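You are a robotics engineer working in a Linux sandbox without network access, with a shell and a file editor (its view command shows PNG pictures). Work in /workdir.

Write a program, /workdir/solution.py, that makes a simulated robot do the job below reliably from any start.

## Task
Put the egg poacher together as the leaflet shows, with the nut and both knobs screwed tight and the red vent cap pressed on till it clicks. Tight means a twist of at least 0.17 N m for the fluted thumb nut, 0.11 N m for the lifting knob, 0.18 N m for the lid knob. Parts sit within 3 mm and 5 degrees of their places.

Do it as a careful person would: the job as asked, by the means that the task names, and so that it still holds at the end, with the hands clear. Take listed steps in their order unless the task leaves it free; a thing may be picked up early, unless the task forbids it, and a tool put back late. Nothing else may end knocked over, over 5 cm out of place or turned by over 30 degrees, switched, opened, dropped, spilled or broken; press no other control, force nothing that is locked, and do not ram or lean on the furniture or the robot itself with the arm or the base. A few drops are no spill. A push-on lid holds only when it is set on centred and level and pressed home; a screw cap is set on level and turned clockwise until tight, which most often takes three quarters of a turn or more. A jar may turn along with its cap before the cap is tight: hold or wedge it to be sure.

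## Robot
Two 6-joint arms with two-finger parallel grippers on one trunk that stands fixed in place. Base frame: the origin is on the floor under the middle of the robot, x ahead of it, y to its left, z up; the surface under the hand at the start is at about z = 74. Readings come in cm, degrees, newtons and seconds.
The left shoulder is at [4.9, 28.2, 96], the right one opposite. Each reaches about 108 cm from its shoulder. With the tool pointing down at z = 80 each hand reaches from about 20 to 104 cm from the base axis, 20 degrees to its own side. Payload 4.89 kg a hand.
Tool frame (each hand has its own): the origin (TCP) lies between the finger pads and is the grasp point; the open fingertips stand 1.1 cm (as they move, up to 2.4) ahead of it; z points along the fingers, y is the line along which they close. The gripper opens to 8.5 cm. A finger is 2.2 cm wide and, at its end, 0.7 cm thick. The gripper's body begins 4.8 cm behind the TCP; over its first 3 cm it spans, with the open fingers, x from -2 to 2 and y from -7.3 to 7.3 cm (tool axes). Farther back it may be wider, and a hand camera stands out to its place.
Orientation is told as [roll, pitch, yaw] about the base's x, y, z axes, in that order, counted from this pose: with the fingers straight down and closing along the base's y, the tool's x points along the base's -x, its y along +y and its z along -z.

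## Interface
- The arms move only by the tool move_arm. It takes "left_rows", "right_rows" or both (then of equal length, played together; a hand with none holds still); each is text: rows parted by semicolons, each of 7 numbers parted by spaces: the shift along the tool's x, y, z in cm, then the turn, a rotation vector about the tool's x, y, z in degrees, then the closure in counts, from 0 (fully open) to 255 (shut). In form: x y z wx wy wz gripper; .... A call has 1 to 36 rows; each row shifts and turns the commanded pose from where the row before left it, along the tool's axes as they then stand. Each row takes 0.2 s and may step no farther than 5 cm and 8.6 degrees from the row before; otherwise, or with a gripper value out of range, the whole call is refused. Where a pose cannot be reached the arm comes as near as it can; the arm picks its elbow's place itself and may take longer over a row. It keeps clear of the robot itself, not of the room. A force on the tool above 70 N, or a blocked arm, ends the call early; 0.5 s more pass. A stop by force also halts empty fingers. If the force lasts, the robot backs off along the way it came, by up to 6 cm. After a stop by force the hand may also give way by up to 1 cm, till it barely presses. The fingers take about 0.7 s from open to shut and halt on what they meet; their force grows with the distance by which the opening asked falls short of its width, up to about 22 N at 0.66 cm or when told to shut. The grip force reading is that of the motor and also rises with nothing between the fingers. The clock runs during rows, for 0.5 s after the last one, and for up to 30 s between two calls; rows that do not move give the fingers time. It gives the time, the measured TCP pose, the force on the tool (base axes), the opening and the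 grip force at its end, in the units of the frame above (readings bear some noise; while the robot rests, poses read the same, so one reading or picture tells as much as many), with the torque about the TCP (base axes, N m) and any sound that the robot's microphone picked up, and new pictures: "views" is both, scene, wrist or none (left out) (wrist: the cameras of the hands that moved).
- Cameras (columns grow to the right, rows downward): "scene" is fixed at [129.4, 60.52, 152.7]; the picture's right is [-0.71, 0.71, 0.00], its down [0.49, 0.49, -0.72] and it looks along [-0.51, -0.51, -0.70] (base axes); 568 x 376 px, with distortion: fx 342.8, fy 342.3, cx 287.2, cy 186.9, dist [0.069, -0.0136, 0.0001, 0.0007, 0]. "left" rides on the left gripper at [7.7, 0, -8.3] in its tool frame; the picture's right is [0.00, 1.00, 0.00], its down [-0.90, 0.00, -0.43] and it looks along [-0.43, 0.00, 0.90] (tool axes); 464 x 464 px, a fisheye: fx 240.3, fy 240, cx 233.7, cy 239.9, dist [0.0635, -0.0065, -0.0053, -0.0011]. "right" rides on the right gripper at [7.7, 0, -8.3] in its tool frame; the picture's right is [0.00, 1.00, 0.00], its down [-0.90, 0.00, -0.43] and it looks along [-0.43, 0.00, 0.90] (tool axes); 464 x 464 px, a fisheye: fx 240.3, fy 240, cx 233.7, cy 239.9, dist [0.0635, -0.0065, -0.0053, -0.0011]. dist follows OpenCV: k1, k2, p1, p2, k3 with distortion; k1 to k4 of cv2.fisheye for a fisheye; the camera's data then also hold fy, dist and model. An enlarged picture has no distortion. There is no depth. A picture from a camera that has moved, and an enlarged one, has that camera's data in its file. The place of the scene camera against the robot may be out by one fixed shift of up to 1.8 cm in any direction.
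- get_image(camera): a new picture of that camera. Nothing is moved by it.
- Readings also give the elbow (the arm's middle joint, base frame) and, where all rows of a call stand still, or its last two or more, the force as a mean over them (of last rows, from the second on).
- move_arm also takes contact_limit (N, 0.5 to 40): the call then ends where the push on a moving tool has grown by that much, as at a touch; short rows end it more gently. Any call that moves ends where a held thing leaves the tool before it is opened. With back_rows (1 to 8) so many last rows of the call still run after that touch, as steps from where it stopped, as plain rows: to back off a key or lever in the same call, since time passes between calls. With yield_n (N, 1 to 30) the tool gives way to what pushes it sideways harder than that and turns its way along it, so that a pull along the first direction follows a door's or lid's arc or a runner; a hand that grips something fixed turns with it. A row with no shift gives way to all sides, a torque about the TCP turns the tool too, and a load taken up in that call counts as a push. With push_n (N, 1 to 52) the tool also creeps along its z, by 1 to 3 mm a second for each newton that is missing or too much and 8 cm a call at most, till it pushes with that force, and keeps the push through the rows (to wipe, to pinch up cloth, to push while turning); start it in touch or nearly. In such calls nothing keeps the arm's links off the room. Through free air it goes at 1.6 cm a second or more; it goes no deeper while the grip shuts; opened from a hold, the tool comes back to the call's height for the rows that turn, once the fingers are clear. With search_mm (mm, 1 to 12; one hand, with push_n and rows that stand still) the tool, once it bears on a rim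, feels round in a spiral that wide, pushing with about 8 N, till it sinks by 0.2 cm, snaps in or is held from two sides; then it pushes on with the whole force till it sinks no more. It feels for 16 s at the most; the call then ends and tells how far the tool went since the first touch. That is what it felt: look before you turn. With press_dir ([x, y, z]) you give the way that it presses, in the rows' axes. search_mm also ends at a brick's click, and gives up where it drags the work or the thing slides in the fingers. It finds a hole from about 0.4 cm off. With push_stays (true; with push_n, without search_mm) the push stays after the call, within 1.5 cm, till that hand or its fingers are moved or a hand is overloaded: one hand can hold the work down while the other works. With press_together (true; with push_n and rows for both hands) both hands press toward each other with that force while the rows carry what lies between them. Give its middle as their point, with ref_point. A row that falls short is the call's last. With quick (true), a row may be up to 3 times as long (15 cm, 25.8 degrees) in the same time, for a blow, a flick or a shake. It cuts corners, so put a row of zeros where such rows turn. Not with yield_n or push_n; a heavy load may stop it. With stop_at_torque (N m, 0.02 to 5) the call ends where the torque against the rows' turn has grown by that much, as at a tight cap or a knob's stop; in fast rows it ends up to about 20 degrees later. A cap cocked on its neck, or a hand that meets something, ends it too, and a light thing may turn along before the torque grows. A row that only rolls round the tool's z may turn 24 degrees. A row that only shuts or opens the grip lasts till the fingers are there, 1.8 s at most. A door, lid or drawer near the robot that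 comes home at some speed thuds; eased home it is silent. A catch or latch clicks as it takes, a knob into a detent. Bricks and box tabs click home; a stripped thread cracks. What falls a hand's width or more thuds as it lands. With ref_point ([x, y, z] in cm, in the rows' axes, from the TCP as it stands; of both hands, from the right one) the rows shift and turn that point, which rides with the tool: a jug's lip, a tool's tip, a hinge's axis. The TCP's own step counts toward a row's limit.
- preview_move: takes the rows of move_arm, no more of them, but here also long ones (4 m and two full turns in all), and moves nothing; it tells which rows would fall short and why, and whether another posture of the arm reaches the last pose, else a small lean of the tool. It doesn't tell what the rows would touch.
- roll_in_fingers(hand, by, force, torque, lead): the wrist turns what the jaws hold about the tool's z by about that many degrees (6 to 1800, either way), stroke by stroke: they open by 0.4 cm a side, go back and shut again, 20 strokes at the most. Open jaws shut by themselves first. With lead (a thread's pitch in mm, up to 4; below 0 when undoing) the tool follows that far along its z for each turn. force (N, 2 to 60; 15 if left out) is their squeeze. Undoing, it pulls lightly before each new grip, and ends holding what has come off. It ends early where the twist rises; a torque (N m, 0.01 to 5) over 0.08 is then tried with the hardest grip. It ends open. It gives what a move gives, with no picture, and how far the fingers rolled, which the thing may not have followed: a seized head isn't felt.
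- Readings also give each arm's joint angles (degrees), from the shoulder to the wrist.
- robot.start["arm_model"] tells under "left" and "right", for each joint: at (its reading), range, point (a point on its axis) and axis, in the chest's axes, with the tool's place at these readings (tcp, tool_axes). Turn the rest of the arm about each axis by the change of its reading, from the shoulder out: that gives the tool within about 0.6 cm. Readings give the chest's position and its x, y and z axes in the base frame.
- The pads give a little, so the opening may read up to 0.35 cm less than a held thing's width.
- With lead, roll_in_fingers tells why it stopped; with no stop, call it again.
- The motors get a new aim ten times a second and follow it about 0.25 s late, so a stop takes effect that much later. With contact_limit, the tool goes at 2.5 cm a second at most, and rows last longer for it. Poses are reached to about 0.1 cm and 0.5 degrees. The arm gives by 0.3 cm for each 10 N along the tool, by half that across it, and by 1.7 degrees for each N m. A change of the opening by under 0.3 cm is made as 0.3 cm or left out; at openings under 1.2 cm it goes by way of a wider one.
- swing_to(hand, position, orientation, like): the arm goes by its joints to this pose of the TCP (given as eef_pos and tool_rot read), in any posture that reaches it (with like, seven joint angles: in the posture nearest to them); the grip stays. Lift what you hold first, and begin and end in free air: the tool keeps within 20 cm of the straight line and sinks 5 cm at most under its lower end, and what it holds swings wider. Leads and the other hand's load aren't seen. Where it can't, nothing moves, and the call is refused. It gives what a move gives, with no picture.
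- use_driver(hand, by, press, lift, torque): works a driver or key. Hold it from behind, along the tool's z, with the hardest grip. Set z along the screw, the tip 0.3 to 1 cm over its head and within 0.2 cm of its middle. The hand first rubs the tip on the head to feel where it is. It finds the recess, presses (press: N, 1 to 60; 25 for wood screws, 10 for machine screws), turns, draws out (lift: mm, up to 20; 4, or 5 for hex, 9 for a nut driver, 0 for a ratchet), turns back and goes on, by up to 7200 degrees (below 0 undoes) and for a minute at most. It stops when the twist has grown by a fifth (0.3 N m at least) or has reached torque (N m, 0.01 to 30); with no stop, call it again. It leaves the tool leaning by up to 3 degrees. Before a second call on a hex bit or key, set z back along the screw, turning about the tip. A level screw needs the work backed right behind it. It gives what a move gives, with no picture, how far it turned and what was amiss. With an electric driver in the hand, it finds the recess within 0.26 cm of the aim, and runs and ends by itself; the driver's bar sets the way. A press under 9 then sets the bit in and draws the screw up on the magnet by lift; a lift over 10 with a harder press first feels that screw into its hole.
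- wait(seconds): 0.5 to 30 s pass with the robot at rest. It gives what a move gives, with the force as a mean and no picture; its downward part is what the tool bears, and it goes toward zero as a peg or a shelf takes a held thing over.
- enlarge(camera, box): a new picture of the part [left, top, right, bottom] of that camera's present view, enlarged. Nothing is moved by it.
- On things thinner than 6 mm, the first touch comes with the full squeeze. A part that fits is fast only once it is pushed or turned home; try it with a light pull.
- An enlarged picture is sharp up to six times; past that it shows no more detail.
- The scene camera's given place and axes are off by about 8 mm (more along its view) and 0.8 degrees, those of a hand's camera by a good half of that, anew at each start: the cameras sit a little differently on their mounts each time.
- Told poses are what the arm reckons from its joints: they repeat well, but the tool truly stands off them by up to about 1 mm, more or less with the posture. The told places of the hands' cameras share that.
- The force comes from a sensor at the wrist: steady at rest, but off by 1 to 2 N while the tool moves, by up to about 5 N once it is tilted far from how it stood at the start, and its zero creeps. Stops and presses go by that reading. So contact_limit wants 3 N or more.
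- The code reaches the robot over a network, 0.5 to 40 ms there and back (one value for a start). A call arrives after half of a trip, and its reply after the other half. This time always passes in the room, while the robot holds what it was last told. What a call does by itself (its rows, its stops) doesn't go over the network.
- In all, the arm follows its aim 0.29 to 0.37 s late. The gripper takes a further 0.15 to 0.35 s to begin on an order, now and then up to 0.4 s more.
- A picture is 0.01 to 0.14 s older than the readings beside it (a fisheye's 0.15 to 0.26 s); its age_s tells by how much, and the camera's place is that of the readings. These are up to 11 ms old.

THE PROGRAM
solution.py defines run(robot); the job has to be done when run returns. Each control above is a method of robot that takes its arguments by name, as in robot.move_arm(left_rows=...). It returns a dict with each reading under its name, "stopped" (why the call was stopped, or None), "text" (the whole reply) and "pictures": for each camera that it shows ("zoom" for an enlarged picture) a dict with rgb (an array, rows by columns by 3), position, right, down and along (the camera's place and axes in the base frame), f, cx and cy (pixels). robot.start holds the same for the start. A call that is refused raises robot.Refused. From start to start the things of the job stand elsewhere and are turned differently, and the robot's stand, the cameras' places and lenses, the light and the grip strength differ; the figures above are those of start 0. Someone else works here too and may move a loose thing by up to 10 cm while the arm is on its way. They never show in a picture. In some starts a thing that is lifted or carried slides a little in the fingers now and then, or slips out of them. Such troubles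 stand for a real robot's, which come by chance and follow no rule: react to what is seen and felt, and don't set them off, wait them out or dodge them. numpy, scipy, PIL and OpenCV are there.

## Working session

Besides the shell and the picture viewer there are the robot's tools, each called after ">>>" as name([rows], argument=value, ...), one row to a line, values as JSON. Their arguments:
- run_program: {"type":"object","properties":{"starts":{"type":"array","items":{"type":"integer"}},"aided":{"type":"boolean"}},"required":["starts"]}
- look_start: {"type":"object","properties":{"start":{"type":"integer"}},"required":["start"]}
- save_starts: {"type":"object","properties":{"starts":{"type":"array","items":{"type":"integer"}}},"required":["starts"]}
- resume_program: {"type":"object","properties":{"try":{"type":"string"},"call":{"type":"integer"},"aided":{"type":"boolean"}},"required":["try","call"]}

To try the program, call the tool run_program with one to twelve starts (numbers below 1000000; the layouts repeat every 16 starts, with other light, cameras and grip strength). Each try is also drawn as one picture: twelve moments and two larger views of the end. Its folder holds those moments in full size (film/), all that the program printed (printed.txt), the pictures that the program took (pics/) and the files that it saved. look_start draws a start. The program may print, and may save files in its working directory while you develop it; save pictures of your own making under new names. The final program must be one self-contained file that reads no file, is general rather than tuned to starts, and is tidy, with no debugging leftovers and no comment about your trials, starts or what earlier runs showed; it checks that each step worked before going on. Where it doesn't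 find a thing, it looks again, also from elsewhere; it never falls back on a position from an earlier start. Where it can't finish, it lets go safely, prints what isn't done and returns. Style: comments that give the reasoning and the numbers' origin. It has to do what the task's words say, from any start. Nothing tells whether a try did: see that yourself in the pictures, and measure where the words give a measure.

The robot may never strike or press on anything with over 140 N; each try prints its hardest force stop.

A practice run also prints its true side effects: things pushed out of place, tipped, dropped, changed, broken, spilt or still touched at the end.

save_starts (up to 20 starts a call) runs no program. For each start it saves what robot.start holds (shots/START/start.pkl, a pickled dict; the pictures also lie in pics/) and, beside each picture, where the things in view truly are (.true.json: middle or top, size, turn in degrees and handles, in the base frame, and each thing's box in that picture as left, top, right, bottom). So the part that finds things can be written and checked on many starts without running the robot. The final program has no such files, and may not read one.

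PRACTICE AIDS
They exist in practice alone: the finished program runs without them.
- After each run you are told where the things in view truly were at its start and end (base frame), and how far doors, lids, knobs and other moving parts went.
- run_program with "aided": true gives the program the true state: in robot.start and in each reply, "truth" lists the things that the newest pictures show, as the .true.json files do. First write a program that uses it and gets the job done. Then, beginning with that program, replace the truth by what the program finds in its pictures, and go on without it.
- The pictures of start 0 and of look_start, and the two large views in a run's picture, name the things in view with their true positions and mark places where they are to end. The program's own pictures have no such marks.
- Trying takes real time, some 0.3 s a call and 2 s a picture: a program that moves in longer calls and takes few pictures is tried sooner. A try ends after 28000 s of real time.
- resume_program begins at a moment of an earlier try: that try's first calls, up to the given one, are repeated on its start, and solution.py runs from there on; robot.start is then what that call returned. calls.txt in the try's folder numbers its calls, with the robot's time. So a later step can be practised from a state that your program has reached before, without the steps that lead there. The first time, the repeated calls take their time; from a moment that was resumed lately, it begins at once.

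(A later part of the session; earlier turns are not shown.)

```bash
cd /workdir; cat src/00_head.py src/10_geom.py src/20_shape.py
```

```text
import copy
import itertools
import math
from collections import namedtuple
from functools import cached_property, lru_cache

import cv2
import numpy as np
from scipy.spatial import ConvexHull
from scipy.spatial.transform import Rotation


# ----------------------------------------------------------------------------
# Poses: 4x4 matrices in the base frame; lengths in cm, angles in degrees
# ----------------------------------------------------------------------------

# The tool's axes at roll = pitch = yaw = 0, as the interface defines them.
TOOL_DOWN = np.diag([-1.0, 1.0, -1.0, 1.0])


def shift(x=0.0, y=0.0, z=0.0):
    T = np.eye(4)
    T[:3, 3] = x, y, z
    return T


def turn(x=0.0, y=0.0, z=0.0):
    """The pose that turns by this rotation vector."""
    T = np.eye(4)
    T[:3, :3] = cv2.Rodrigues(np.radians([x, y, z]))[0]
    return T


def level(x, y, z, yaw=0.0):
    """An upright pose."""
    c, s = math.cos(math.radians(yaw)), math.sin(math.radians(yaw))
    return np.array([[c, -s, 0, x], [s, c, 0, y], [0, 0, 1, z], [0, 0, 0, 1.0]])


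def tool_pose(point, yaw, lean=0.0):
    """Fingers down; with lean they point that far toward the heading yaw."""
    return level(*point, yaw) @ turn(y=-lean) @ TOOL_DOWN


def inv(T):
    out = np.eye(4)
    out[:3, :3] = T[:3, :3].T
    out[:3, 3] = -T[:3, :3].T @ T[:3, 3]
    return out


def apply(T, points):
    return np.asarray(points, float) @ T[:3, :3].T + T[:3, 3]


def nudge(six):
    """The pose of a small shift and rotation vector."""
    return shift(*six[:3]) @ turn(*six[3:])


def six_of(T):
    return np.r_[T[:3, 3], Rotation.from_matrix(T[:3, :3]).as_rotvec(degrees=True)]


def wrap(angle, period=360.0):
    return (angle + period / 2) % period - period / 2


def yaw_of(T):
    """The heading of a part or tool, from its y axis, which a lean leaves alone."""
    return math.degrees(math.atan2(-T[0, 1], T[1, 1]))


def tilt_of(T):
    return math.degrees(math.acos(min(1.0, T[2, 2])))


def gap(A, B):
    """How far apart two poses are: (cm, degrees)."""
    d = six_of(inv(A) @ B)
    return np.linalg.norm(d[:3]), np.linalg.norm(d[3:])


def flat_gap(A, B):
    return math.hypot(A[0, 3] - B[0, 3], A[1, 3] - B[1, 3])


# ----------------------------------------------------------------------------
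# Shapes: unions of convex solids, plus crisp lines such as the rims of holes
# ----------------------------------------------------------------------------

def ring(radius, z, x=0.0, y=0.0, n=48):
    a = np.arange(n) * 2 * np.pi / n
    return np.c_[x + radius * np.cos(a), y + radius * np.sin(a), np.full(n, float(z))]


def lathe(profile, x=0.0, y=0.0, n=48):
    """The corners of a turned solid, from its (radius, height) pairs."""
    return np.vstack([ring(r, z, x, y, n) for r, z in profile])


def rod(radius, z0, z1, x=0.0, y=0.0, n=48):
    return lathe([(radius, z0), (radius, z1)], x, y, n)


def rounded(radius, z0, z1, fillet, below=0.0):
    """The profile of a rod whose upper and lower edges are rounded."""
    a = np.radians([0, 22.5, 45, 67.5, 90])
    top = zip(radius - fillet * (1 - np.cos(a)), z1 - fillet * (1 - np.sin(a)))
    foot = zip(radius - below * (1 - np.cos(a)), z0 + below * (1 - np.sin(a)))
    return [*(foot if below else [(radius, z0)]), *top]


def prism(outline, z0, z1):
    return np.array([(x, y, z) for z in (z0, z1) for x, y in outline], float)


def block(x0, x1, y0, y1, z0, z1):
    return prism([(x0, y0), (x1, y0), (x1, y1), (x0, y1)], z0, z1)


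def stud(radius, z0, z1, x=0.0):
    """A pin or a threaded stud, with its chamfer."""
    return lathe([(radius, z0), (radius, z1 - 0.12), (radius - 0.11, z1)], x, n=24)


def padded(points, profile):
    """A polygon with round corners: the profile turned about each of its points."""
    return np.vstack([lathe(profile, x, y, n=24) for x, y, *_ in points])


class Solid:
    """A convex solid: its faces' planes, and the two faces beside each edge.
    windows are level discs (x, y, z, radius) through which one sees past it."""

    def __init__(self, corners, windows=()):
        self.corners, self.windows = corners, windows
        self.middle = corners.mean(0)
        self.radius = np.linalg.norm(corners - self.middle, axis=1).max()
        hull = ConvexHull(corners)
        faces, (a, k) = hull.equations, np.nonzero(hull.neighbors >= 0)
        b = hull.neighbors[a, k]
        bend = np.einsum("ij,ij->i", faces[a, :3], faces[b, :3])
        keep = (a < b) & (bend < 0.99999)
        a, b, k = a[keep], b[keep], k[keep]
        self.ends = np.c_[hull.simplices[a, (k + 1) % 3], hull.simplices[a, (k + 2) % 3]]
        self.sides = faces[a], faces[b]
        self.crisp = bend[keep] < 0.5          # bent by over 60 degrees
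        self.planes = np.unique(faces.round(5), axis=0)

    def edges(self, eye):
        """The outline as seen from eye, and the crisp edges that face it."""
        a, b = (side[:, :3] @ eye + side[:, 3] > 0 for side in self.sides)
        return self.ends[(a != b) | (self.crisp & a)]

    def hides(self, points, eye, swell=-0.02):
        """Which lines of sight pass through the solid, grown by swell."""
        rays = eye - points
        miss = np.linalg.norm(np.cross(rays, self.middle - points), axis=1) / np.linalg.norm(rays, axis=1)
        hidden = miss < self.radius + 0.3
        for x, y, z, radius in self.windows:
            through = points + rays * ((z - points[:, 2]) / rays[:, 2])[:, None]
            hidden &= np.hypot(through[:, 0] - x, through[:, 1] - y) > radius - swell
        at_point = points[hidden] @ self.planes[:, :3].T + self.planes[:, 3] - swell
        slope = rays[hidden] @ self.planes[:, :3].T
        cross = -at_point / np.where(abs(slope) < 1e-9, 1e-9, slope)
        enter = np.where(slope <= -1e-9, cross, 0).max(1)
        leave = np.where(slope > -1e-9, cross, 1).min(1)
        hidden[hidden] = np.maximum(enter, 0) < np.minimum(leave, 1)
        return hidden


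class Shape:
    """What a camera sees of a part. Edges below floor are left out, since
    shadows and the table's reflection blur them."""

    def __init__(self, solids, lines=(), floor=0.05):
        self.solids = [s if isinstance(s, Solid) else Solid(s) for s in solids]
        self.floor = floor
        pieces = [s.corners for s in self.solids] + list(lines)
        self.corners = np.vstack(pieces)
        self.first = np.cumsum([0] + [len(p) for p in pieces])
        loops = [np.arange(a, b) for a, b in zip(self.first[len(solids):], self.first[len(solids) + 1:])]
        self.lines = [np.c_[i, np.roll(i, -1)] for i in loops]
        low, high = self.corners.min(0), self.corners.max(0)
        self.middle, self.radius = (low + high) / 2, max(high - low) / 2

    def edge_points(self, eye, spacing):
        """Points on the edges that face eye, and the edges' directions."""
        ends = np.vstack([s.edges(eye) + i for s, i in zip(self.solids, self.first)] + self.lines)
        a, b = self.corners[ends[:, 0]], self.corners[ends[:, 1]]
        length = np.linalg.norm(b - a, axis=1)
        total = np.cumsum(length)
        at = np.arange(spacing / 2, total[-1], spacing)
        k = np.searchsorted(total, at)
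        along = (b - a)[k] / length[k, None]
        points = b[k] - along * (total[k] - at)[:, None]
        return points[points[:, 2] > self.floor], along[points[:, 2] > self.floor]

    def unhidden(self, points, eye):
        seen = np.ones(len(points), bool)
        for solid in self.solids:
            seen[seen] = ~solid.hides(points[seen], eye)
        return seen


def tube(r0, r1, z0, z1, x=0.0):
    """A round obstacle: (is round, middle, middle radius, half sizes)."""
    return np.array([1, x, 0, (z0 + z1) / 2, (r0 + r1) / 2 if r0 else 0, (r1 - r0) / 2 if r0 else r1, 99, (z1 - z0) / 2]), 0


def box(x0, x1, half_width, z0, z1, yaw=0.0):
    """A square obstacle, told like a round one; yaw turns it about the part's axis."""
    return np.array([0, (x0 + x1) / 2, 0, (z0 + z1) / 2, 0, (x1 - x0) / 2, half_width, (z1 - z0) / 2]), yaw


def distance_to(body, pose, points):
    """The signed distance of each point from the obstacles that make up a body."""
    best = np.inf
    for (is_round, x, y, z, radius, *half), yaw in body:
        p = apply(inv(pose @ level(0, 0, 0, yaw)), points) - (x, y, z)
        if is_round:
            p[..., 0] = np.hypot(p[..., 0], p[..., 1]) - radius
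        out = abs(p) - half
        best = np.minimum(best, np.linalg.norm(np.maximum(out, 0), axis=-1) + np.minimum(out.max(-1), 0))
    return best
```

```bash
cd /workdir; cat src/25_parts.py src/30_view.py
```

```text
# ----------------------------------------------------------------------------
# The parts. Sizes are measured from enlarged pictures. Each part's origin lies
# on its axis at its foot; the handle's is the hole at its inner end.
# ----------------------------------------------------------------------------

FULL_OPENING = 8.52


def tip_ahead(opening):
    """How far the fingertips stand ahead of the TCP: they swing on a 5.75 cm
    link, from the stated 1.1 cm when open to 2.4 cm when shut."""
    return math.sqrt(5.75 ** 2 - (opening / 2 - 0.56) ** 2) - 3.3


# hold is the tool's pose in the part's frame; fits says that the part can be
# put in its place with this grip, and not only be moved about the table.
Grip = namedtuple("Grip", "hold width opening cost fits")
LEANS = (0, 6, -6, 12, -12, 17, -17, 22, -22, 27, -27, 32, -32, 37, -37, 44, -44, 50)
ROLLS = (0, 8, -8, 15, -15)


def grip_at(tip, heading, lean, width, fits, play=1.6, roll=0.0, cost=0.0):
    """The grip whose fingertips' middle lies at tip. Upright fingers are liked best."""
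    hold = level(*tip, heading) @ turn(y=-lean) @ turn(x=roll) @ TOOL_DOWN @ shift(z=-tip_ahead(width))
    return Grip(hold, width, min(width + play, FULL_OPENING), cost + abs(lean) / 25 + abs(roll) / 12, fits)


def pinch(floor, width, headings, fit_lean=-1, x=0.0, rolls=(0,), **more):
    """Grips on an upright piece at x, with the fingertips no lower than floor.
    Leaning fingers reach farther; their lowest corner then stays near the
    piece's axis, so that the pads still cover it."""
    grips = []
    for heading, lean, roll in itertools.product(headings, LEANS, rolls):
        a, way = math.radians(lean), math.radians(heading)
        ahead = np.sign(lean) * (1.1 * math.cos(a) - 1.1 + 0.6 * min(1, abs(lean) / 25))
        rise = 1.1 * abs(math.sin(a)) + width / 2 * abs(math.sin(math.radians(roll)))
        tip = x + ahead * math.cos(way), ahead * math.sin(way), floor + rise
        grips.append(grip_at(tip, heading, lean, width, abs(lean) <= fit_lean and not roll, roll=roll, **more))
    return grips


def tab_grips():
    """A cup goes into the pan held by the two narrow edges of its tab: between
    tab and pan wall there is no room for a finger. The pads end 0.15 cm outside
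    the tab, and can lean only away from the wall. With the camera on the outer
    side the fingers hide most of the cup."""
    grips = []
    for lean in (0, 12, 22):
        a = math.radians(lean)
        tip = 3.45 + 0.3 * math.tan(a) - 1.1 * math.cos(a), 0, 3.2 + 1.3 * math.tan(a) - 1.1 * math.sin(a)
        grips += [grip_at(tip, 0, lean, 1.8, True, 0.8), grip_at(tip, 180, -lean, 1.8, True, 0.8, cost=0.7)]
    return grips


class Kind:
    """shape is what a camera sees, body what the arms must keep clear of.
    The part looks alike after a turn by period (0: after any turn)."""

    def __init__(self, name, shape, body, period, grips=()):
        self.name, self.shape, self.body, self.period, self.grips = name, shape, body, period, grips

    @cached_property
    def marks(self):
        """What shows how the part is turned: the pieces off its axis, if it has any."""
        solids = [s for s in self.shape.solids if math.hypot(*s.middle[:2]) > 1]
        return Shape(solids, floor=self.shape.floor) if solids else self.shape

    @cached_property
    def balls(self):
        """Points that fill the part, each with its depth under the surface."""
        step = max(0.7, self.shape.radius / 6)
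        low, high = self.shape.corners.min(0), self.shape.corners.max(0)
        axes = [np.linspace(a, b, math.ceil((b - a) / step) + 1) for a, b in zip(low, high)]
        points = np.stack(np.meshgrid(*axes), -1).reshape(-1, 3)
        depth = -distance_to(self.body, np.eye(4), points)
        return np.c_[points, np.maximum(depth, 0)][depth > -0.4 * step]


ALL_ROUND = range(0, 360, 15)
FLATS = np.arange(22.5, 360, 45)        # a grip across an eight-sided piece turns it to these headings
ARMS = (90, 210, 330)                   # the trivet's arms, from the handle (leaflet, step 4)
HOLES = (45, 135, 225, 315)             # the plate's holes (steps 5 and 7)
VENT = -90                              # the lid's vent (the view from above)
HOLE_RING = 5.2
HOLE_DISCS = [(*level(0, 0, 0, a)[:2, 0] * HOLE_RING, 0.3, 3.05) for a in HOLES]
HANDLE_OUTLINE = [(-1.08, -1.1), (13, -1.39), (16.68, -0.97), (16.68, 0.97), (13, 1.39), (-1.08, 1.1)]

PAN = Kind(
    "pan",
    Shape([Solid(rod(9.4, 0, 7, n=96), [(0, 0, 7, 9.18)]), block(9.4, 15.2, -1.37, 1.37, 4.15, 4.6),
           stud(0.3, 4.6, 6.1, 11.1), stud(0.29, 4.6, 7.0, 13.6)], [ring(9.18, 7, n=96)], floor=4.2),
    [tube(9.2, 9.6, 0, 7), tube(0, 9.4, 0, 0.3), box(9.4, 15.2, 1.4, 2, 4.6), tube(0, 0.3, 4, 6.1, 11.1),
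     tube(0, 0.3, 4, 7, 13.6)], 360)
HANDLE = Kind(
    "handle",
    Shape([prism(HANDLE_OUTLINE, 0, 1.55)], [ring(r, 1.55, x, n=24) for r, x in ((0.32, 0), (0.32, 2.5), (0.38, 15.15))]),
    [box(-1.1, 16.7, 1.4, 0, 1.6)], 360,
    # It is fitted with the camera toward its inner end, where it sees the holes and the pins.
    [grip for x, width in ((1.0, 2.25), (5.0, 2.45), (7.5, 2.55), (10.0, 2.65), (13.0, 2.75)) for heading in (0, 180)
     for grip in pinch(0.3, width, [heading], 27 if heading == 0 and 4 < x < 11 else -1, x, ROLLS, cost=abs(x - 5) / 5)])
HANDLE_SEAT = shift(11.1, 0, 4.6)
# The handle hides the bracket that showed how the pan is turned, and takes its place.
HANDLED_PAN = Kind(
    "pan",
    Shape([PAN.shape.solids[0], apply(HANDLE_SEAT, HANDLE.shape.corners[:12])], [ring(9.18, 7, n=96)], floor=4.7),
    PAN.body, 360)
NUT = Kind(
    "nut",
    Shape([padded(ring(0.85, 0, n=8), rounded(0.42, 1.35, 2.52, 0.2)), rod(0.8, 0, 1.35)]),
    [tube(0, 1.27, 0, 2.5)], 45, pinch(0.8, 2.45, FLATS, 0, rolls=ROLLS))
TRIVET = Kind(
    "trivet",
    Shape([apply(turn(z=a), block(0, 9, -0.56, 0.56, 0, 0.38)) for a in ARMS]
          + [lathe([(1.42, 0), (1.42, 0.45), (0.9, 0.72)]), rod(0.9, 0.72, 3.2), stud(0.395, 3.2, 5.8)]),
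    [box(0, 9, 0.6, 0, 0.4, a) for a in ARMS] + [tube(0, 0.9, 0, 3.2), tube(0, 0.4, 0, 5.8)], 120,
    pinch(1.1, 1.8, ALL_ROUND, 22))
PLATE = Kind(
    "plate",
    Shape([Solid(rod(8.85, 0, 0.3, n=96), HOLE_DISCS), rod(1.1, 0.3, 1.82)],
          [ring(0.41, 1.82, n=24)] + [ring(r, z, x, y) for x, y, z, r in HOLE_DISCS]),
    [tube(0, 8.85, 0, 0.3), tube(0, 1.1, 0, 1.8)], 90, pinch(0.5, 2.05, FLATS, 22))
LIFTING_KNOB = Kind(
    "lifting knob",
    Shape([padded(ring(0.8, 0, n=6), rounded(0.545, 1.4, 2.52, 0.3)), rod(0.9, 0, 1.4)]),
    [tube(0, 1.35, 0, 2.5)], 60, pinch(0.8, 2.5, range(0, 360, 60), 0, rolls=ROLLS))
CUP = Kind(
    "cup",
    Shape([rod(3.4, 2.6, 2.9), padded([(x, y) for x in (3.05, 3.15) for y in (-0.74, 0.74)], rounded(0.15, 2.9, 4.8, 0.14))],
          [ring(2.7, 2.9)]),
    [tube(0, 2.4, 0, 1.3), tube(0, 3.0, 1.3, 2.6), tube(0, 3.4, 2.6, 2.9), box(2.9, 3.3, 0.9, 2.9, 4.8)], 360,
    tab_grips() + pinch(1.5, 6.8, [a for a in ALL_ROUND if abs(wrap(a, 180)) <= 45])
    + pinch(3.2, 0.4, (90, 270), x=3.1, cost=0.5) + pinch(3.1, 1.8, (0, 180), x=3.1, rolls=ROLLS, cost=0.5))
LID = Kind(
    "lid",
    Shape([Solid(rod(9.8, 0.72, 1.06, n=96), [(0, 0, 1.06, 8.7)]), rod(1.29, 3.2, 4.82), stud(0.39, 4.82, 6.9),
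           rod(0.9, 2.1, 3.02, 6.0), stud(0.4, 3.02, 4.1, 6.0)], [ring(8.7, 1.06, n=96)]),
    [tube(0, 9.8, 0, 1.1), tube(0, 7, 0, 2.3), tube(0, 4, 0, 3.1), tube(0, 1.3, 0, 4.8), tube(0, 0.4, 0, 6.9),
     tube(0, 0.9, 0, 3, 6.0), tube(0, 0.4, 0, 4.1, 6.0)], 360, pinch(3.45, 2.6, ALL_ROUND, 30))
GUARD = Kind(
    "finger guard",
    Shape([rod(2.79, 0, 0.4), rod(1.1, 0.4, 1.2)], [ring(0.44, 1.2, n=24)]),
    [tube(0, 2.8, 0, 0.4), tube(0, 1.1, 0, 1.2)], 0, pinch(0.55, 2.2, ALL_ROUND, 22))
LID_KNOB = Kind(
    "lid knob",
    Shape([lathe(rounded(1.99, 1.55, 2.98, 0.33, 0.38)), rod(1.04, 0, 1.55)]),
    [tube(0, 2, 1.5, 3), tube(0, 1.05, 0, 1.5)], 0, pinch(1.0, 4.0, ALL_ROUND, 0))
CAP = Kind(
    "vent cap",
    Shape([lathe(rounded(0.895, 0, 1.68, 0.2))]),
    [tube(0, 0.9, 0, 1.7)], 0, pinch(0.4, 1.8, ALL_ROUND, 12) + pinch(0.75, 1.8, range(0, 360, 10), rolls=ROLLS, play=1.2, cost=0.5))
# The leaflet's origin is the middle of its lower edge; it faces along x and leans back by 30 degrees.
BOARD = shift(z=0.5) @ turn(y=-30)
LEAFLET = Kind(
    "leaflet",
    Shape([apply(BOARD, block(-0.1, 0, -21, 21, 0, 29.7))]),
    [box(-19.3, 0.2, 21, 0, 0.6)], 360)


class Part:
    def __init__(self, kind, pose):
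        self.kind, self.pose = kind, pose
        self.look = kind             # what it is fitted with in pictures
        self.base = None             # the part that it sits on, once it is in its place
        self.seat = None             # and that place, in the frame of the base
        self.riders = []             # the parts that sit on it
        self.lost = False            # it has to be looked for
        self.checked = False         # it has been seen to sit as it should

    @property
    def loose(self):
        return self.base is None and self.kind not in (PAN, LEAFLET)

    def join(self, base, seat):
        self.base, self.seat, self.pose = base, seat, base.pose @ seat
        base.riders.append(self)

    def part_from_base(self):
        self.base.riders.remove(self)
        self.base, self.lost = None, True

    def move(self, pose):
        for rider in self.riders:
            rider.move(pose @ inv(self.pose) @ rider.pose)
        self.pose = pose

    def covers(self, point):
        """Whether the part stands on this spot of the table."""
        return self.distance(np.array([(*point[:2], self.pose[2, 3] + z) for z in (0.15, 1.0)])).min() < 0.3

    def distance(self, points):
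        near = distance_to(self.kind.body, self.pose, points)
        if self.kind is LEAFLET:
            near = np.minimum(near, distance_to([box(-0.6, 0.1, 21, 0, 30)], self.pose @ BOARD, points))
        return near

    @property
    def middle(self):
        return apply(self.pose, self.kind.shape.middle)


COUNTS = {PAN: 1, LID: 1, PLATE: 1, TRIVET: 1, HANDLE: 1, CUP: 4, GUARD: 1, LID_KNOB: 1, NUT: 1, LIFTING_KNOB: 1, CAP: 1}
# Until the table has been seen, the arms keep out of a block as high as the leaflet.
UNSEEN = Kind("unseen", Shape([block(22, 130, -90, 90, 0, 27)]), [box(22, 130, 90, 0, 27)], 0)


# ----------------------------------------------------------------------------
# Pictures, and fitting a shape's edges to them
# ----------------------------------------------------------------------------

def sample(image, uv):
    """The image's values at these pixels; uv is rows x columns x 2."""
    return cv2.remap(image, uv.astype(np.float32), None, cv2.INTER_LINEAR, borderMode=cv2.BORDER_REPLICATE)


# An edge counts fully from this step in tone over two pixels; grain stays under half of it.
EDGE = 0.12


def edge_field(tones, blur):
    """Each pixel's edge as a vector at twice the angle of its normal, so that
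    it does not matter which side is the brighter. It is 1 long on the crest
    of any clear edge, however strong, and falls off beside it."""
    tones = cv2.GaussianBlur(tones, (0, 0), blur)
    du, dv = (cv2.Sobel(tones, -1, k, 1 - k, scale=blur / 8) for k in (1, 0))
    field = cv2.merge([(du * du - dv * dv).sum(2), 2 * (du * dv).sum(2)])
    power = np.hypot(field[..., 0], field[..., 1]) + 1e-9
    crest = cv2.dilate(power, np.ones((2 * math.ceil(1.5 * blur) + 1,) * 2, np.uint8))
    return field * (np.tanh(crest * (2 / EDGE) ** 2) / np.sqrt(power * crest))[..., None]


def doubled(normals):
    u, v = normals.T
    return np.c_[u * u - v * v, 2 * u * v]


class View:
    """A picture with its camera. mount corrects the told place of the camera;
    blinds are (solid, pose) pairs that stand in front of it."""

    def __init__(self, picture, mount=np.eye(4), blinds=()):
        self.lens = {k: v for k, v in picture.items() if k != "rgb"}
        self.rgb = picture["rgb"]
        self.told = shift(*picture["position"])
        u, _, vt = np.linalg.svd(np.c_[picture["right"], picture["down"], picture["along"]])
        self.told[:3, :3] = u @ vt
        self.pose = self.told @ mount
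        self.blinds = list(blinds)

    def pixels(self, points, pose=None):
        x, y, z = np.moveaxis(apply(inv(self.pose if pose is None else pose), points), -1, 0)
        lens = self.lens
        k = lens.get("dist")
        if lens.get("model") == "fisheye":
            r = np.hypot(x, y) + 1e-9
            angle = np.minimum(np.arctan2(r, z), 1.4)
            scale = angle * np.polyval([*k[::-1], 1], angle ** 2) / r
            a, b = x * scale, y * scale
        else:
            a, b = x / np.maximum(z, 1e-3), y / np.maximum(z, 1e-3)
            if k is not None:
                r2 = np.minimum(a * a + b * b, 2.0)
                scale = np.polyval([k[4], k[1], k[0], 1], r2)
                a, b = (a * scale + 2 * k[2] * a * b + k[3] * (r2 + 2 * a * a),
                        b * scale + 2 * k[3] * a * b + k[2] * (r2 + 2 * b * b))
        return np.stack([lens["cx"] + lens["f"] * a, lens["cy"] + lens.get("fy", lens["f"]) * b], -1)

    def inside(self, uv, border=4):
        h, w = self.rgb.shape[:2]
        ok = (uv.min(-1) > border) & (uv[..., 0] < w - 1 - border) & (uv[..., 1] < h - 1 - border)
        if self.lens.get("model") == "fisheye":      # its corners are black
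            ok &= np.hypot(uv[..., 0] - self.lens["cx"], uv[..., 1] - self.lens["cy"]) < 0.55 * w
        return ok

    def unhidden(self, points):
        seen = np.ones(len(points), bool)
        for solid, pose in self.blinds:
            back = inv(pose)
            seen[seen] = ~solid.hides(apply(back, points[seen]), apply(back, self.pose[:3, 3]), 0.12)
        return seen

    def pixel_size(self, point):
        return np.linalg.norm(point - self.pose[:3, 3]) / self.lens["f"]

    @cached_property
    def tones(self):
        """Brightness, redness and yellowness as logarithms, so that neither
        exposure nor colour cast changes an edge's strength. The two colours
        count more, because wood grain and shadows are mostly brightness."""
        r, g, b = cv2.split(np.log(cv2.GaussianBlur(self.rgb.astype(np.float32), (0, 0), 0.7) + 25))
        return cv2.merge([(r + g + b) / 3, 1.5 * (r - g), 1.0 * (g - b)])

    def outline(self, shape, pose, count):
        """Up to count visible edge points of a part: in its own frame, as
        pixels, and the normals there."""
        eye = apply(inv(pose), self.pose[:3, 3])
        size = self.pixel_size(apply(pose, shape.middle))
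        points, along = shape.edge_points(eye, min(2 * size, shape.radius / 12))
        keep = np.nonzero(self.inside(self.pixels(apply(pose, points))))[0]
        keep = keep[::len(keep) // (3 * count) + 1]
        keep = keep[shape.unhidden(points[keep], eye)]
        keep = keep[self.unhidden(apply(pose, points[keep]))]
        keep = keep[::len(keep) // count + 1]
        points, along = points[keep], along[keep]
        uv = self.pixels(apply(pose, points))
        way = self.pixels(apply(pose, points + 0.01 * along)) - uv
        length = np.linalg.norm(way, axis=1)
        seen = length > 0.003 / size      # not seen end-on
        return points[seen], uv[seen], way[seen, ::-1] * [1, -1] / length[seen, None]

    def edges_near(self, uv, normals, reach):
        """Per point: how far along its normal the best edge lies, and its strength."""
        steps = np.arange(-reach - 1.5, reach + 1.6, 0.5)
        line = uv[:, None] + steps[None, :, None] * normals[:, None]
        beside = normals[:, None, ::-1] * [1, -1]
        tones = sum(sample(self.tones, line + k * beside) for k in (-2, -1, 0, 1, 2)) / 5
        step = np.linalg.norm(tones[:, 4:] - tones[:, :-4], axis=2)
        mid, before, after = step[:, 1:-1], step[:, :-2], step[:, 2:]
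        at = steps[3:-3]
        merit = np.sqrt(mid) * np.exp(-0.5 * (at / (0.7 * reach)) ** 2) * ((mid >= before) & (mid > after))
        i, k = np.arange(len(uv)), merit.argmax(1)
        a, b, c = before[i, k], mid[i, k], after[i, k]
        offset = at[k] + 0.25 * np.clip((a - c) / np.minimum(a - 2 * b + c, -1e-6), -1, 1)
        return offset, b * (merit[i, k] > 0)


# The ways in which a pose may stray when a part is fitted: each column is a
# shift and turn in the part's frame, one sigma long. The last is about its axis.
UPRIGHT = np.diag([2, 2, 0, 0, 0, 10.0])
ANY_HEIGHT = np.diag([2, 2, 1, 0, 0, 10.0])
ANY_POSE = np.diag([0.5, 0.5, 0.5, 2.5, 2.5, 5])


def search(shape, views, poses, span, grain, count=160):
    """Slides each pose by up to span cm over the level plane, in steps of
    grain; gives the pose whose outline best meets the pictures' edges."""
    axis = np.arange(-math.ceil(span / grain), math.ceil(span / grain) + 1) * grain
    moves = np.array([(x, y, 0) for x in axis for y in axis if math.hypot(x, y) <= span + grain / 2])
    scores = np.zeros((len(poses), len(moves)))
    for view in views:
        field = edge_field(view.tones, max(1.0, 0.7 * grain / view.pixel_size(apply(poses[0], shape.middle))))
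        for k, pose in enumerate(poses):
            points, _, normals = view.outline(shape, pose, count)
            if len(points):
                moved = view.pixels(apply(pose, points)[None] + moves[:, None])
                met = np.maximum((sample(field, moved) * doubled(normals)).sum(2), 0) - 0.1
                scores[k] += (met * view.inside(moved)).sum(1) / max(len(points), count / 2)
    k, move = np.unravel_index(scores.argmax(), scores.shape)
    return shift(*moves[move]) @ poses[k]


def edge_terms(shape, view, pose, reach, count=500):
    """One picture's share in a fit: how far each edge lies from the outline
    (pixels), its weight, and how that changes with the part's and with the
    camera's pose."""
    points, uv, normals = view.outline(shape, pose, count)
    if len(points) < 8:
        return np.zeros(0), np.zeros(0), np.zeros((0, 6)), np.zeros((0, 6))
    offset, strength = view.edges_near(uv, normals, reach)
    placed, probes = apply(pose, points), [nudge(d) for d in np.eye(6) * 0.01]
    by_part = [((view.pixels(apply(pose @ d, points)) - uv) * normals).sum(1) / 0.01 for d in probes]
    by_camera = [((view.pixels(placed, view.pose @ d) - uv) * normals).sum(1) / 0.01 for d in probes]
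    return offset, np.clip(2 * strength / EDGE - 0.6, 0, 1), np.array(by_part).T, np.array(by_camera).T


def robust_step(offset, weight, slopes, reach, strayed):
    """A Gauss-Newton step, in sigmas, that ignores stray edges and keeps near the prior."""
    step = np.zeros(len(strayed))
    for share in (0.8, 0.5, 0.3, 0.25, 0.25):
        # Neighbouring points share their errors, so each counts as 1.5 px uncertain.
        w = weight / (1 + ((offset - slopes @ step) / (share * reach)) ** 2) ** 2 / 1.5 ** 2
        step = np.linalg.solve(slopes.T @ (slopes * w[:, None]) + np.eye(len(step)), slopes.T @ (w * offset) - strayed)
    return step


def fit(shape, views, pose, leeway=UPRIGHT, reaches=(8, 5, 3.5, 2.5, 2.5)):
    """Refines a pose; also gives the share of the outline that lies on edges."""
    first, strayed = pose, np.zeros(leeway.shape[1])
    for reach in reaches:
        offset, weight, slopes, _ = map(np.concatenate, zip(*(edge_terms(shape, v, pose, reach) for v in views)))
        if len(offset) < 20:
            return first, 0.0
        # The shape's own errors do not average out: a picture is worth some 40 points.
        step = robust_step(offset, weight * min(1, 40 * len(views) / len(offset)), slopes @ leeway, reach, strayed)
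        pose, strayed = pose @ nudge(leeway @ step), strayed + step
    return pose, float(np.mean(weight * (abs(offset - slopes @ leeway @ step) < 1.3)))


def agreement(shape, views, pose):
    """The share of the outline that lies on edges, with the pose as it is."""
    return fit(shape, views, pose, 0 * UPRIGHT, [2.5])[1]


def near_and_far(view, pose):
    """The pose moved along the line of sight by as much as a camera may be
    out along its view before it is calibrated."""
    way = pose[:3, 3] - view.pose[:3, 3]
    return [shift(*(way * far / np.linalg.norm(way))) @ pose for far in (0, -0.8, 0.8, -1.6, 1.6, -2.4, 2.4)]


def fit_mount(shape, views, pose):
    """Finds the camera's error on its mount from several views of one part
    that stood still. Gives the mount, the part's pose and the share on edges."""
    # The stated errors of a hand camera, which are larger along its view.
    sigma = np.r_[ANY_HEIGHT.diagonal(), 0.5, 0.5, 1.5, 0.6, 0.6, 0.6]
    # Each view is first fitted alone, since the error moves it by many pixels.
    own = [fit(shape, [v], search(shape, [v], near_and_far(v, pose), 2.0, 0.1), ANY_POSE) for v in views]
    seen = [inv(v.pose) @ p for v, (p, _) in zip(views, own)]
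    mount, strayed = np.eye(4), np.zeros(12)
    for _ in range(4):
        rows = []
        for view, local in zip(views, seen):
            trial = copy.copy(view)
            trial.pose = view.told @ mount
            points, uv, normals = view.outline(shape, view.pose @ local, 200)
            now = trial.pixels(apply(pose, points))
            moved = [trial.pixels(apply(pose @ nudge(d), points)) for d in np.eye(6) * 0.01]
            moved += [trial.pixels(apply(pose, points), trial.pose @ nudge(d)) for d in np.eye(6) * 0.01]
            rows.append((((uv - now) * normals).sum(1), np.array([((m - now) * normals).sum(1) / 0.01 for m in moved]).T))
        offset, slopes = map(np.concatenate, zip(*rows))
        step = robust_step(offset, np.ones(len(offset)), slopes * sigma, 200, strayed)
        pose, mount, strayed = pose @ nudge((step * sigma)[:6]), mount @ nudge((step * sigma)[6:]), strayed + step
    for reach in (7, 5, 4, 3):
        for view in views:
            view.pose = view.told @ mount
        offset, weight, a, b = map(np.concatenate, zip(*(edge_terms(shape, v, pose, reach) for v in views)))
        step = robust_step(offset, weight, np.c_[a, b] * sigma, reach, strayed)
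        pose, mount, strayed = pose @ nudge((step * sigma)[:6]), mount @ nudge((step * sigma)[6:]), strayed + step
    for view in views:
        view.pose = view.told @ mount
    return mount, pose, float(np.mean(weight * (abs(offset) < 1.5)))
```

```bash
cd /workdir; cat src/35_find.py src/40_arm.py src/45_hand.py
```

```text
# ----------------------------------------------------------------------------
# Finding parts: first by colour and size from above, then by their edges
# ----------------------------------------------------------------------------

# Redness and yellowness against those of the wooden table, as View.tones measures them.
HUES = {"table": (0, 0), "grey": (-0.31, -0.12), "yellow": (-0.12, 0.37), "blue": (-0.74, -0.45), "red": (0.82, -0.09)}
HUE_OF = {CUP: "yellow", LIFTING_KNOB: "blue", CAP: "red"}
CELL = 0.3               # cm; the side of a square of the map from above
WIDEST_LOOK = 48         # degrees from straight down; farther out the parts' sides hide their tops

Sighting = namedtuple("Sighting", "score kind pose")


def about_middle(kind, angle):
    """The turn of a part on the spot: about its axis, or the handle's middle."""
    x = kind.shape.middle[0] if kind is HANDLE else 0
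    return level(x, 0, 0, angle) @ shift(-x)


@lru_cache(maxsize=None)
def stencils(kind):
    """A part's widest level from above: its height, and for each turn that
    matters the turn, the cells that the part covers and a band around them."""
    top = kind.shape.solids[0].corners[:, 2].max()
    solids = [s for s in kind.shape.solids if abs(s.corners[:, 2].max() - top) < 0.1]
    half = math.ceil((kind.shape.radius + 2) / CELL)
    angles = {HANDLE: range(0, 180, 6), TRIVET: range(0, 120, 6), PLATE: range(0, 90, 10)}.get(kind, [0])
    result = []
    for angle in angles:
        pose = shift(-kind.shape.middle[0] * (kind is HANDLE)) @ about_middle(kind, angle)
        cover = np.zeros((2 * half + 1,) * 2, np.uint8)
        for solid in solids:
            corners = np.rint(apply(pose, solid.corners)[:, :2] / CELL * 0.97).astype(np.int32) + half
            cv2.fillConvexPoly(cover, cv2.convexHull(corners), 1)
        for x, y, _, radius in HOLE_DISCS * (kind is PLATE):
            cv2.circle(cover, np.rint(apply(pose, (x, y, 0))[:2] / CELL).astype(int) + half, round(radius / CELL), 0, -1)
        away = cv2.distanceTransform(1 - cover, cv2.DIST_L2, 3) * CELL
        band = (away > 0.5) & (away < 1.4)
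        result.append((pose, (cover / cover.sum()).astype(np.float32), (band / band.sum()).astype(np.float32)))
    return top, result


class HueMap:
    """A picture's colours, sorted into the known hues and redrawn from above."""

    def __init__(self, view, table):
        self.view, self.table = view, table
        self.free = np.ones(view.rgb.shape[:2], np.float32)
        for solid, pose in view.blinds:
            corners = view.pixels(apply(pose, solid.corners)).astype(np.int32)
            cv2.fillConvexPoly(self.free, cv2.convexHull(corners), 0)
        reach = (view.pose[2, 3] - table) * math.tan(math.radians(WIDEST_LOOK))
        self.xs, self.ys = (np.arange(c - reach, c + reach, CELL) for c in view.pose[:2, 3])
        colours, valid = self.colours(0)
        # The table is the reddest of the large things in view.
        colours = colours[valid]
        self.wood = np.median(colours[colours[:, 0] > np.percentile(colours[:, 0], 35)], 0)

    def colours(self, height):
        points = np.stack([*np.meshgrid(self.xs, self.ys), np.full((len(self.ys), len(self.xs)), self.table + height)], -1)
        uv = self.view.pixels(points)
        return sample(self.view.tones, uv)[..., 1:], self.view.inside(uv) & (sample(self.free, uv) > 0.9)

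    def hues(self, height):
        """For each hue, the cells of the level at this height that show it."""
        colours, valid = self.colours(height)
        nearest = np.argmin([np.linalg.norm(colours - self.wood - hue, axis=2) for hue in HUES.values()], 0)
        return {name: ((nearest == k) & valid).astype(np.float32) for k, name in enumerate(HUES)}

    def sightings(self, kind, count):
        """The likeliest places of a part: its own hue, with table all round it."""
        height, turns = stencils(kind)
        hues = self.hues(height)
        scores = np.array([cv2.filter2D(hues[HUE_OF.get(kind, "grey")], -1, cover, borderType=cv2.BORDER_CONSTANT)
                           * cv2.filter2D(hues["table"], -1, band, borderType=cv2.BORDER_CONSTANT) for _, cover, band in turns])
        best, found = scores.max(0), []
        for _ in range(count):
            row, col = np.unravel_index(best.argmax(), best.shape)
            pose = shift(self.xs[col], self.ys[row], self.table) @ turns[scores[:, row, col].argmax()][0]
            found.append(Sighting(float(best[row, col]), kind, pose))
            cv2.circle(best, (int(col), int(row)), round(1.5 * kind.shape.radius / CELL), 0, -1)
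        return found


def locate(kind, views, pose, span, sweep=0.0, leeway=UPRIGHT):
    """Fits a part that lies within span cm and sweep degrees of pose."""
    shape, leeway = kind.shape, leeway if kind.period else leeway[:, :-1]
    grain = max(span / 14, shape.radius / 45)
    # Long or three-armed things meet no edge until their turn is nearly right.
    turns = np.arange(-12, 13, 3) if sweep and kind in (HANDLE, TRIVET, PLATE, HANDLED_PAN) else [0]
    found = search(shape, views, [pose @ about_middle(kind, a) for a in turns], span, grain)
    # Where little of the part shows, the search may be misled by what stands around it.
    searched, kept = fit(shape, views, found, leeway), fit(shape, views, pose, leeway)
    pose, share = searched if searched[1] > kept[1] + 0.03 else kept
    if not (sweep > 12 and kind.period):
        return pose, share
    if kind is HANDLE:      # only its holes tell its two ends apart
        turned = [pose @ about_middle(kind, 180)] * (sweep >= 180)
    else:
        half = min(sweep, kind.period / 2)
        sectors = np.array_split(np.linspace(-half, half, math.ceil(half) + 1), math.ceil(half / 20))
        turned = [search(kind.marks, views, [pose @ turn(z=a) for a in sector], shape.radius / 70, shape.radius / 70, 80)
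                  for sector in sectors]
    fits = [(pose, share)] + [fit(shape, views, p, leeway) for p in turned]
    return max(fits, key=lambda result: result[1] + agreement(kind.marks, views, result[0]))


def identify(kind, view, pose):
    """Fits a sighting in a picture whose camera may be uncalibrated."""
    pose = search(kind.shape, [view], near_and_far(view, pose), 1.5, max(0.1, kind.shape.radius / 45), 80)
    return locate(kind, [view], pose, 0.8, 180, ANY_HEIGHT)


def find_leaflet(views, table):
    """The leaflet stands between the arms and faces away from the robot."""
    poses = [level(x, y, table, yaw) for x in range(30, 85, 12) for y in range(-24, 37, 12) for yaw in (-6, 0, 6)]
    pose = search(LEAFLET.shape, views, poses, 9, 1.0, 60)
    return search(LEAFLET.shape, views, [pose @ turn(z=a) for a in range(-6, 7)], 2, 0.4)


# ----------------------------------------------------------------------------
# An arm's reach and bulk
# ----------------------------------------------------------------------------

CAMERA_PLACE = np.array([7.7, 0, -8.3])          # in the tool's frame, as stated
UP = np.array([0.0, 0.0, 1.0])
PAD_BALLS = 24


@lru_cache(maxsize=64)
def hand_balls(opening):
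    """Balls (x, y, z, radius) that fill the gripper; the pads come first."""
    tip, y = tip_ahead(opening), opening / 2
    pads = [(x, s * (y + 0.35), tip - z, 0.36) for s in (1, -1) for x in (-0.78, -0.26, 0.26, 0.78) for z in (0.34, 0.9, 1.5)]
    finger = [(x, y + 0.75, tip - z, 0.65) for x in (-0.45, 0.45) for z in (1.6, 2.4, 3.2)]
    finger += [(x, y + 1.5, tip - 4.8, 1.4) for x in (-0.6, 0.6)] + [(0, y / 2 + 3.4, -4.9, 1.9), (0, 4.6, -7.2, 2.2)]
    body = [(0, 0, -8.7, 3.9), (0, 0, -12, 4.3), (8.2, 0, -9.5, 2.3), (5.5, 0, -11, 1.5)]
    return np.array(pads + [(x, s * y, z, r) for s in (1, -1) for x, y, z, r in finger] + body)


@lru_cache(maxsize=64)
def hand_solids(opening):
    """What the gripper hides of its own camera's view."""
    tip, y = tip_ahead(opening), opening / 2
    pad = block(-1.1, 1.1, y, y + 0.7, tip - 3.75, tip)
    back = np.vstack([block(-0.9, 0.9, y + 0.6, y + 1.4, tip - 1.0, tip - 0.8), block(-1.3, 1.3, y, y + 1.7, tip - 4.8, tip - 3.8)])
    link = np.vstack([block(-1.9, 1.9, y + 0.1, y + 3.1, tip - 4.0, tip - 3.9), block(-2, 2, 0.6, 6.8, -8, -7)])
    return [Solid(s * [1, side, 1]) for s in (pad, back, link) for side in (1, -1)] + [Solid(block(-3.4, 3.4, -4, 4, -12, -4.8))]


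class Arm:
    """The elbow-up posture of an arm, solved in closed form. A posture is six
    angles (radians): heading, upper arm from upright, elbow, wrist pitch from
    level, wrist swing, and the tool's roll from the arm's heading."""

    def __init__(self, model, chest):
        points, axes = np.array(model["point"]), np.array(model["axis"])
        self.shoulder = apply(chest, points[0])
        side = (points - points[0]) @ axes[1]
        flat = points - np.outer(side, axes[1])
        self.inward = np.sign(side[1])
        self.offset = side[5]
        self.upper, self.fore = np.linalg.norm(flat[3] - flat[1]), np.linalg.norm(flat[4] - flat[3])
        self.wrist = abs((points[6] - points[5]) @ axes[5])
        self.spare = 0.0             # cm; grows if the arm touches something after all
        self.length = abs((np.array(model["tcp"]) - points[5]) @ axes[6])

    def solve(self, poses):
        """Postures for these poses, and which of them are within reach."""
        tool_x, tool_z = poses[..., :3, 0], poses[..., :3, 2]
        w = poses[..., :3, 3] - self.length * tool_z - self.shoulder
        out = np.maximum(np.hypot(w[..., 0], w[..., 1]), 20)
        heading = np.arctan2(w[..., 1], w[..., 0]) - np.arcsin(self.offset / out)
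        ahead, left = self.plane(heading)
        pitch = np.arctan2(-(tool_z * ahead).sum(-1), -tool_z[..., 2])
        swing = np.arcsin(np.clip((tool_z * left).sum(-1), -1, 1))
        link = np.cos(pitch)[..., None] * ahead - np.sin(pitch)[..., None] * UP
        roll = np.arctan2(-(tool_x * np.cross(link, tool_z)).sum(-1), -(tool_x * link).sum(-1))
        r, z = ((w - self.wrist * link) * ahead).sum(-1), (w - self.wrist * link)[..., 2]
        elbow = np.arccos(np.clip((r * r + z * z - self.upper ** 2 - self.fore ** 2) / (2 * self.upper * self.fore), -1, 1))
        lift = np.arctan2(r, z) - np.arctan2(self.fore * np.sin(elbow), self.upper + self.fore * np.cos(elbow))
        # Well inside the joints' ranges: elbow 2 to 164, roll up to 175 degrees.
        ok = (elbow > math.radians(11)) & (elbow < math.radians(155)) & (abs(roll) < math.radians(166))
        return np.stack([heading, lift, elbow, pitch, swing, roll], -1), ok

    @staticmethod
    def plane(heading):
        c, s = np.cos(heading), np.sin(heading)
        return np.stack([c, s, 0 * c], -1), np.stack([-s, c, 0 * c], -1)

    def links(self, q):
        heading, lift, elbow, pitch, swing, roll = (q[..., k, None] for k in range(6))
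        ahead, left = self.plane(heading[..., 0])
        bend = self.shoulder + self.upper * (np.sin(lift) * ahead + np.cos(lift) * UP)
        wrist = bend + self.fore * (np.sin(lift + elbow) * ahead + np.cos(lift + elbow) * UP)
        link = np.cos(pitch) * ahead - np.sin(pitch) * UP
        tool_z = np.sin(swing) * left - np.cos(swing) * np.cross(link, left)
        tool_x = -np.cos(roll) * link - np.sin(roll) * np.cross(link, tool_z)
        return left, bend, wrist, wrist + self.offset * left + self.wrist * link, tool_x, tool_z

    def poses(self, q):
        *_, head, tool_x, tool_z = self.links(q)
        T = np.zeros(q.shape[:-1] + (4, 4))
        T[..., :3, :] = np.stack([tool_x, np.cross(tool_z, tool_x), tool_z, head + self.length * tool_z], -1)
        T[..., 3, 3] = 1
        return T

    def balls(self, q):
        """Balls that fill the links of this UR5e arm. The housing at the elbow is
        its bulkiest piece, and the one that comes nearest to the leaflet."""
        left, bend, wrist, head, _, tool_z = self.links(q)
        side = self.inward * left
        housing = bend + (self.shoulder - bend) * 3 / self.upper
        runs = [(self.shoulder + 13.9 * side, bend + 13.9 * side, 5.3, 5.3, 18), (housing + 10 * side, housing + 17 * side, 8.3, 8.3, 4),
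                (bend, bend + 8 * side, 6.9, 6.9, 3), (bend + side, wrist + side, 6.3, 4.8, 12),
                (wrist - 1.5 * side, wrist + 13.4 * side, 5, 5, 5), (wrist + 13.4 * side, head, 5, 5, 4),
                (head - 2 * tool_z, head + 9 * tool_z, 4.8, 4.5, 4)]
        points = [a + (b - a) * t for a, b, *_, n in runs for t in np.linspace(0, 1, n)]
        return np.stack(points, -2), np.concatenate([np.linspace(*run[2:]) for run in runs]) + self.spare


# ----------------------------------------------------------------------------
# Driving one hand
# ----------------------------------------------------------------------------

ROWS_A_CALL = 36
SHUT = 255
TOUCH = 4.0              # N; the force reading is off by up to 2 N in motion
SHARPEST_BOX = 78        # px; an enlarged picture is sharp up to six times
LEAST_FIELD = 8.0        # cm; a closer view shows more detail than the shapes have
GIVE = np.array([0.015, 0.015, 0.03])    # cm per N across and along an upright tool, as stated


class Trouble(Exception):
    """A step did not work; it may be tried again."""


def straight(start, goal, step, step_angle=6.0):
    """Evenly spaced poses on the straight line from start (left out) to goal."""
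    six = six_of(inv(start) @ goal)
    count = math.ceil(max(np.linalg.norm(six[:3]) / step, np.linalg.norm(six[3:]) / step_angle, 1))
    return [start @ nudge(six * k / count) for k in range(1, count + 1)]


def paced(poses, pace):
    """Picks one pose a row from a finely drawn way: at most pace cm and twice
    as many degrees apart, and slow at ends and bends, where the arm's lag
    would cut the corner."""
    fine = np.array(poses[:1].tolist() + [p for a, b in zip(poses, poses[1:]) for p in straight(a, b, 0.25, 0.5)])
    steps = np.array([six_of(inv(a) @ b) for a, b in zip(fine, fine[1:])])
    length = np.maximum(np.linalg.norm(steps[:, :3], axis=1), np.linalg.norm(steps[:, 3:], axis=1) / 2) + 1e-9
    at = np.r_[0, np.cumsum(length)]
    heading = np.diff(fine[:, :3, 3], axis=0) / length[:, None]
    bends = np.r_[0, at[1:-1][np.linalg.norm(np.diff(heading, axis=0), axis=1) > 0.4], at[-1]]
    picked, k = [], 0
    while k < len(fine) - 1:
        stride = min(pace, 0.7 + 0.45 * abs(bends - at[k]).min())
        k = max(k + 1, np.searchsorted(at, at[k] + stride, "right") - 1)
        picked.append(fine[k])
    return picked


class Hand:
    """An arm with its gripper and camera, and their latest readings."""

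    def __init__(self, robot, name):
        self.robot, self.name = robot, name
        chest = shift(*robot.start["chest position"])
        chest[:3, :3] = np.transpose(robot.start["chest axes"])
        self.arm = Arm(robot.start["arm_model"][name], chest)
        self.read(robot.start)
        self.aim = self.pose         # the commanded pose, from which rows count
        self.first_view = View(robot.start["pictures"][name])
        self.camera = inv(self.pose) @ self.first_view.told
        self.mount = np.eye(4)       # the camera's error, once it is measured
        self.closure = 0
        self.part = self.grip = None
        self.hold = None             # the tool's pose in the held part's frame, as last seen
        self.origin = None           # where that part was taken from
        self.bias = None             # what a free fit of the held part gets wrong
        self.tare = None             # the free force reading, while the hand works in touch
        self.heard = ""

    def read(self, reply):
        def get(key):
            return np.array(reply[f"{self.name}_{key}"], float)

        self.pose = shift(*get("eef_pos"))
        self.pose[:3, :3] = Rotation.from_euler("xyz", get("tool_rot"), degrees=True).as_matrix() @ TOOL_DOWN[:3, :3]
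        self.opening = float(get("opening"))
        self.force, self.torque = get("contact_force"), get("wrist_torque")

    def call(self, control, **arguments):
        reply = getattr(self.robot, control)(**arguments)
        self.read(reply)
        self.heard += reply["text"]
        if "leant on" in reply["text"]:
            self.arm.spare += 0.7
            reply["stopped"] = reply["stopped"] or "the arm touched something"
        bent = np.zeros(3) if self.tare is None else GIVE * (self.force - self.tare)
        # The arm lands within about 0.05 cm and 0.3 degrees of its aim, by chance;
        # chasing that would double it. A larger difference is no chance.
        off = six_of(inv(self.aim) @ shift(*-bent) @ self.pose)
        lost = bool(reply["stopped"]) or control != "move_arm"
        shares = [1.0 if lost or np.linalg.norm(v) > most else 0.25 for v, most in ((off[:3], 0.11), (off[3:], 0.5))]
        self.aim = self.aim @ nudge(off * np.repeat(shares, 3))
        return reply

    @property
    def posture(self):
        return self.arm.solve(self.pose)[0]

    @property
    def push(self):
        """How hard the hand presses down."""
        return self.force[2] - self.tare[2]

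    @property
    def held_pose(self):
        return self.pose @ inv(self.hold)

    def play(self, poses, still=0, closures=None, **options):
        """One row for each pose, then some that stand still. Gives the last reply."""
        poses = list(poses) or [self.aim]
        poses += poses[-1:] * still
        closures = closures or [self.closure] * len(poses)
        for first in range(0, len(poses), ROWS_A_CALL):
            rows = []
            for pose, closure in zip(poses[first:first + ROWS_A_CALL], closures[first:]):
                rows.append(" ".join(f"{v:.4f}" for v in six_of(inv(self.aim) @ pose)) + f" {closure}")
                self.aim = pose
            reply = self.call("move_arm", **{f"{self.name}_rows": ";".join(rows)}, **options)
            if reply["stopped"]:
                break
        return reply

    def line(self, goal, step=1.0, **options):
        return self.play(straight(self.aim, goal, step, min(6.0, 4 * step)), **options)

    def settle(self, goal, step=0.6):
        """Goes straight to a pose near by, as exactly as the arm can."""
        for _ in range(3):
            if self.line(goal, step, still=1)["stopped"]:
                raise Trouble("the hand met something")
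            far, angle = gap(self.pose, goal)
            if far < 0.11 and angle < 0.5:
                return

    def set_closure(self, opening):
        self.closure = int(np.clip(round(SHUT * (1 - opening / FULL_OPENING)), 0, SHUT))

    def move_fingers(self, opening):
        """They begin up to 0.75 s late and need 0.7 s for their whole way."""
        self.set_closure(opening)
        return self.play([self.aim], still=4)

    def blinds(self):
        return [(solid, self.pose) for solid in hand_solids(round(self.opening, 1))]

    def picture(self):
        return View(self.robot.get_image(camera=self.name)["pictures"][self.name], self.mount, self.blinds())

    def close_up(self, points, margin=0.5):
        """An enlarged picture of these points, with margin cm around them."""
        view = copy.copy(self.first_view)
        view.pose = self.pose @ self.camera @ self.mount
        size = view.rgb.shape[0]
        uv = np.clip(view.pixels(points), 0, size)
        low, high = uv.min(0), uv.max(0)
        pixel = view.pixel_size(points.mean(0))
        side = int(np.clip(max(*(high - low + 2 * margin / pixel), LEAST_FIELD / pixel), SHARPEST_BOX, 0.8 * size))
        left, top = (int(v) for v in np.clip((low + high - side) / 2, 0, size - side))
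        reply = self.robot.enlarge(camera=self.name, box=[left, top, left + side, top + side])
        return View(reply["pictures"]["zoom"], self.mount, self.blinds())
```

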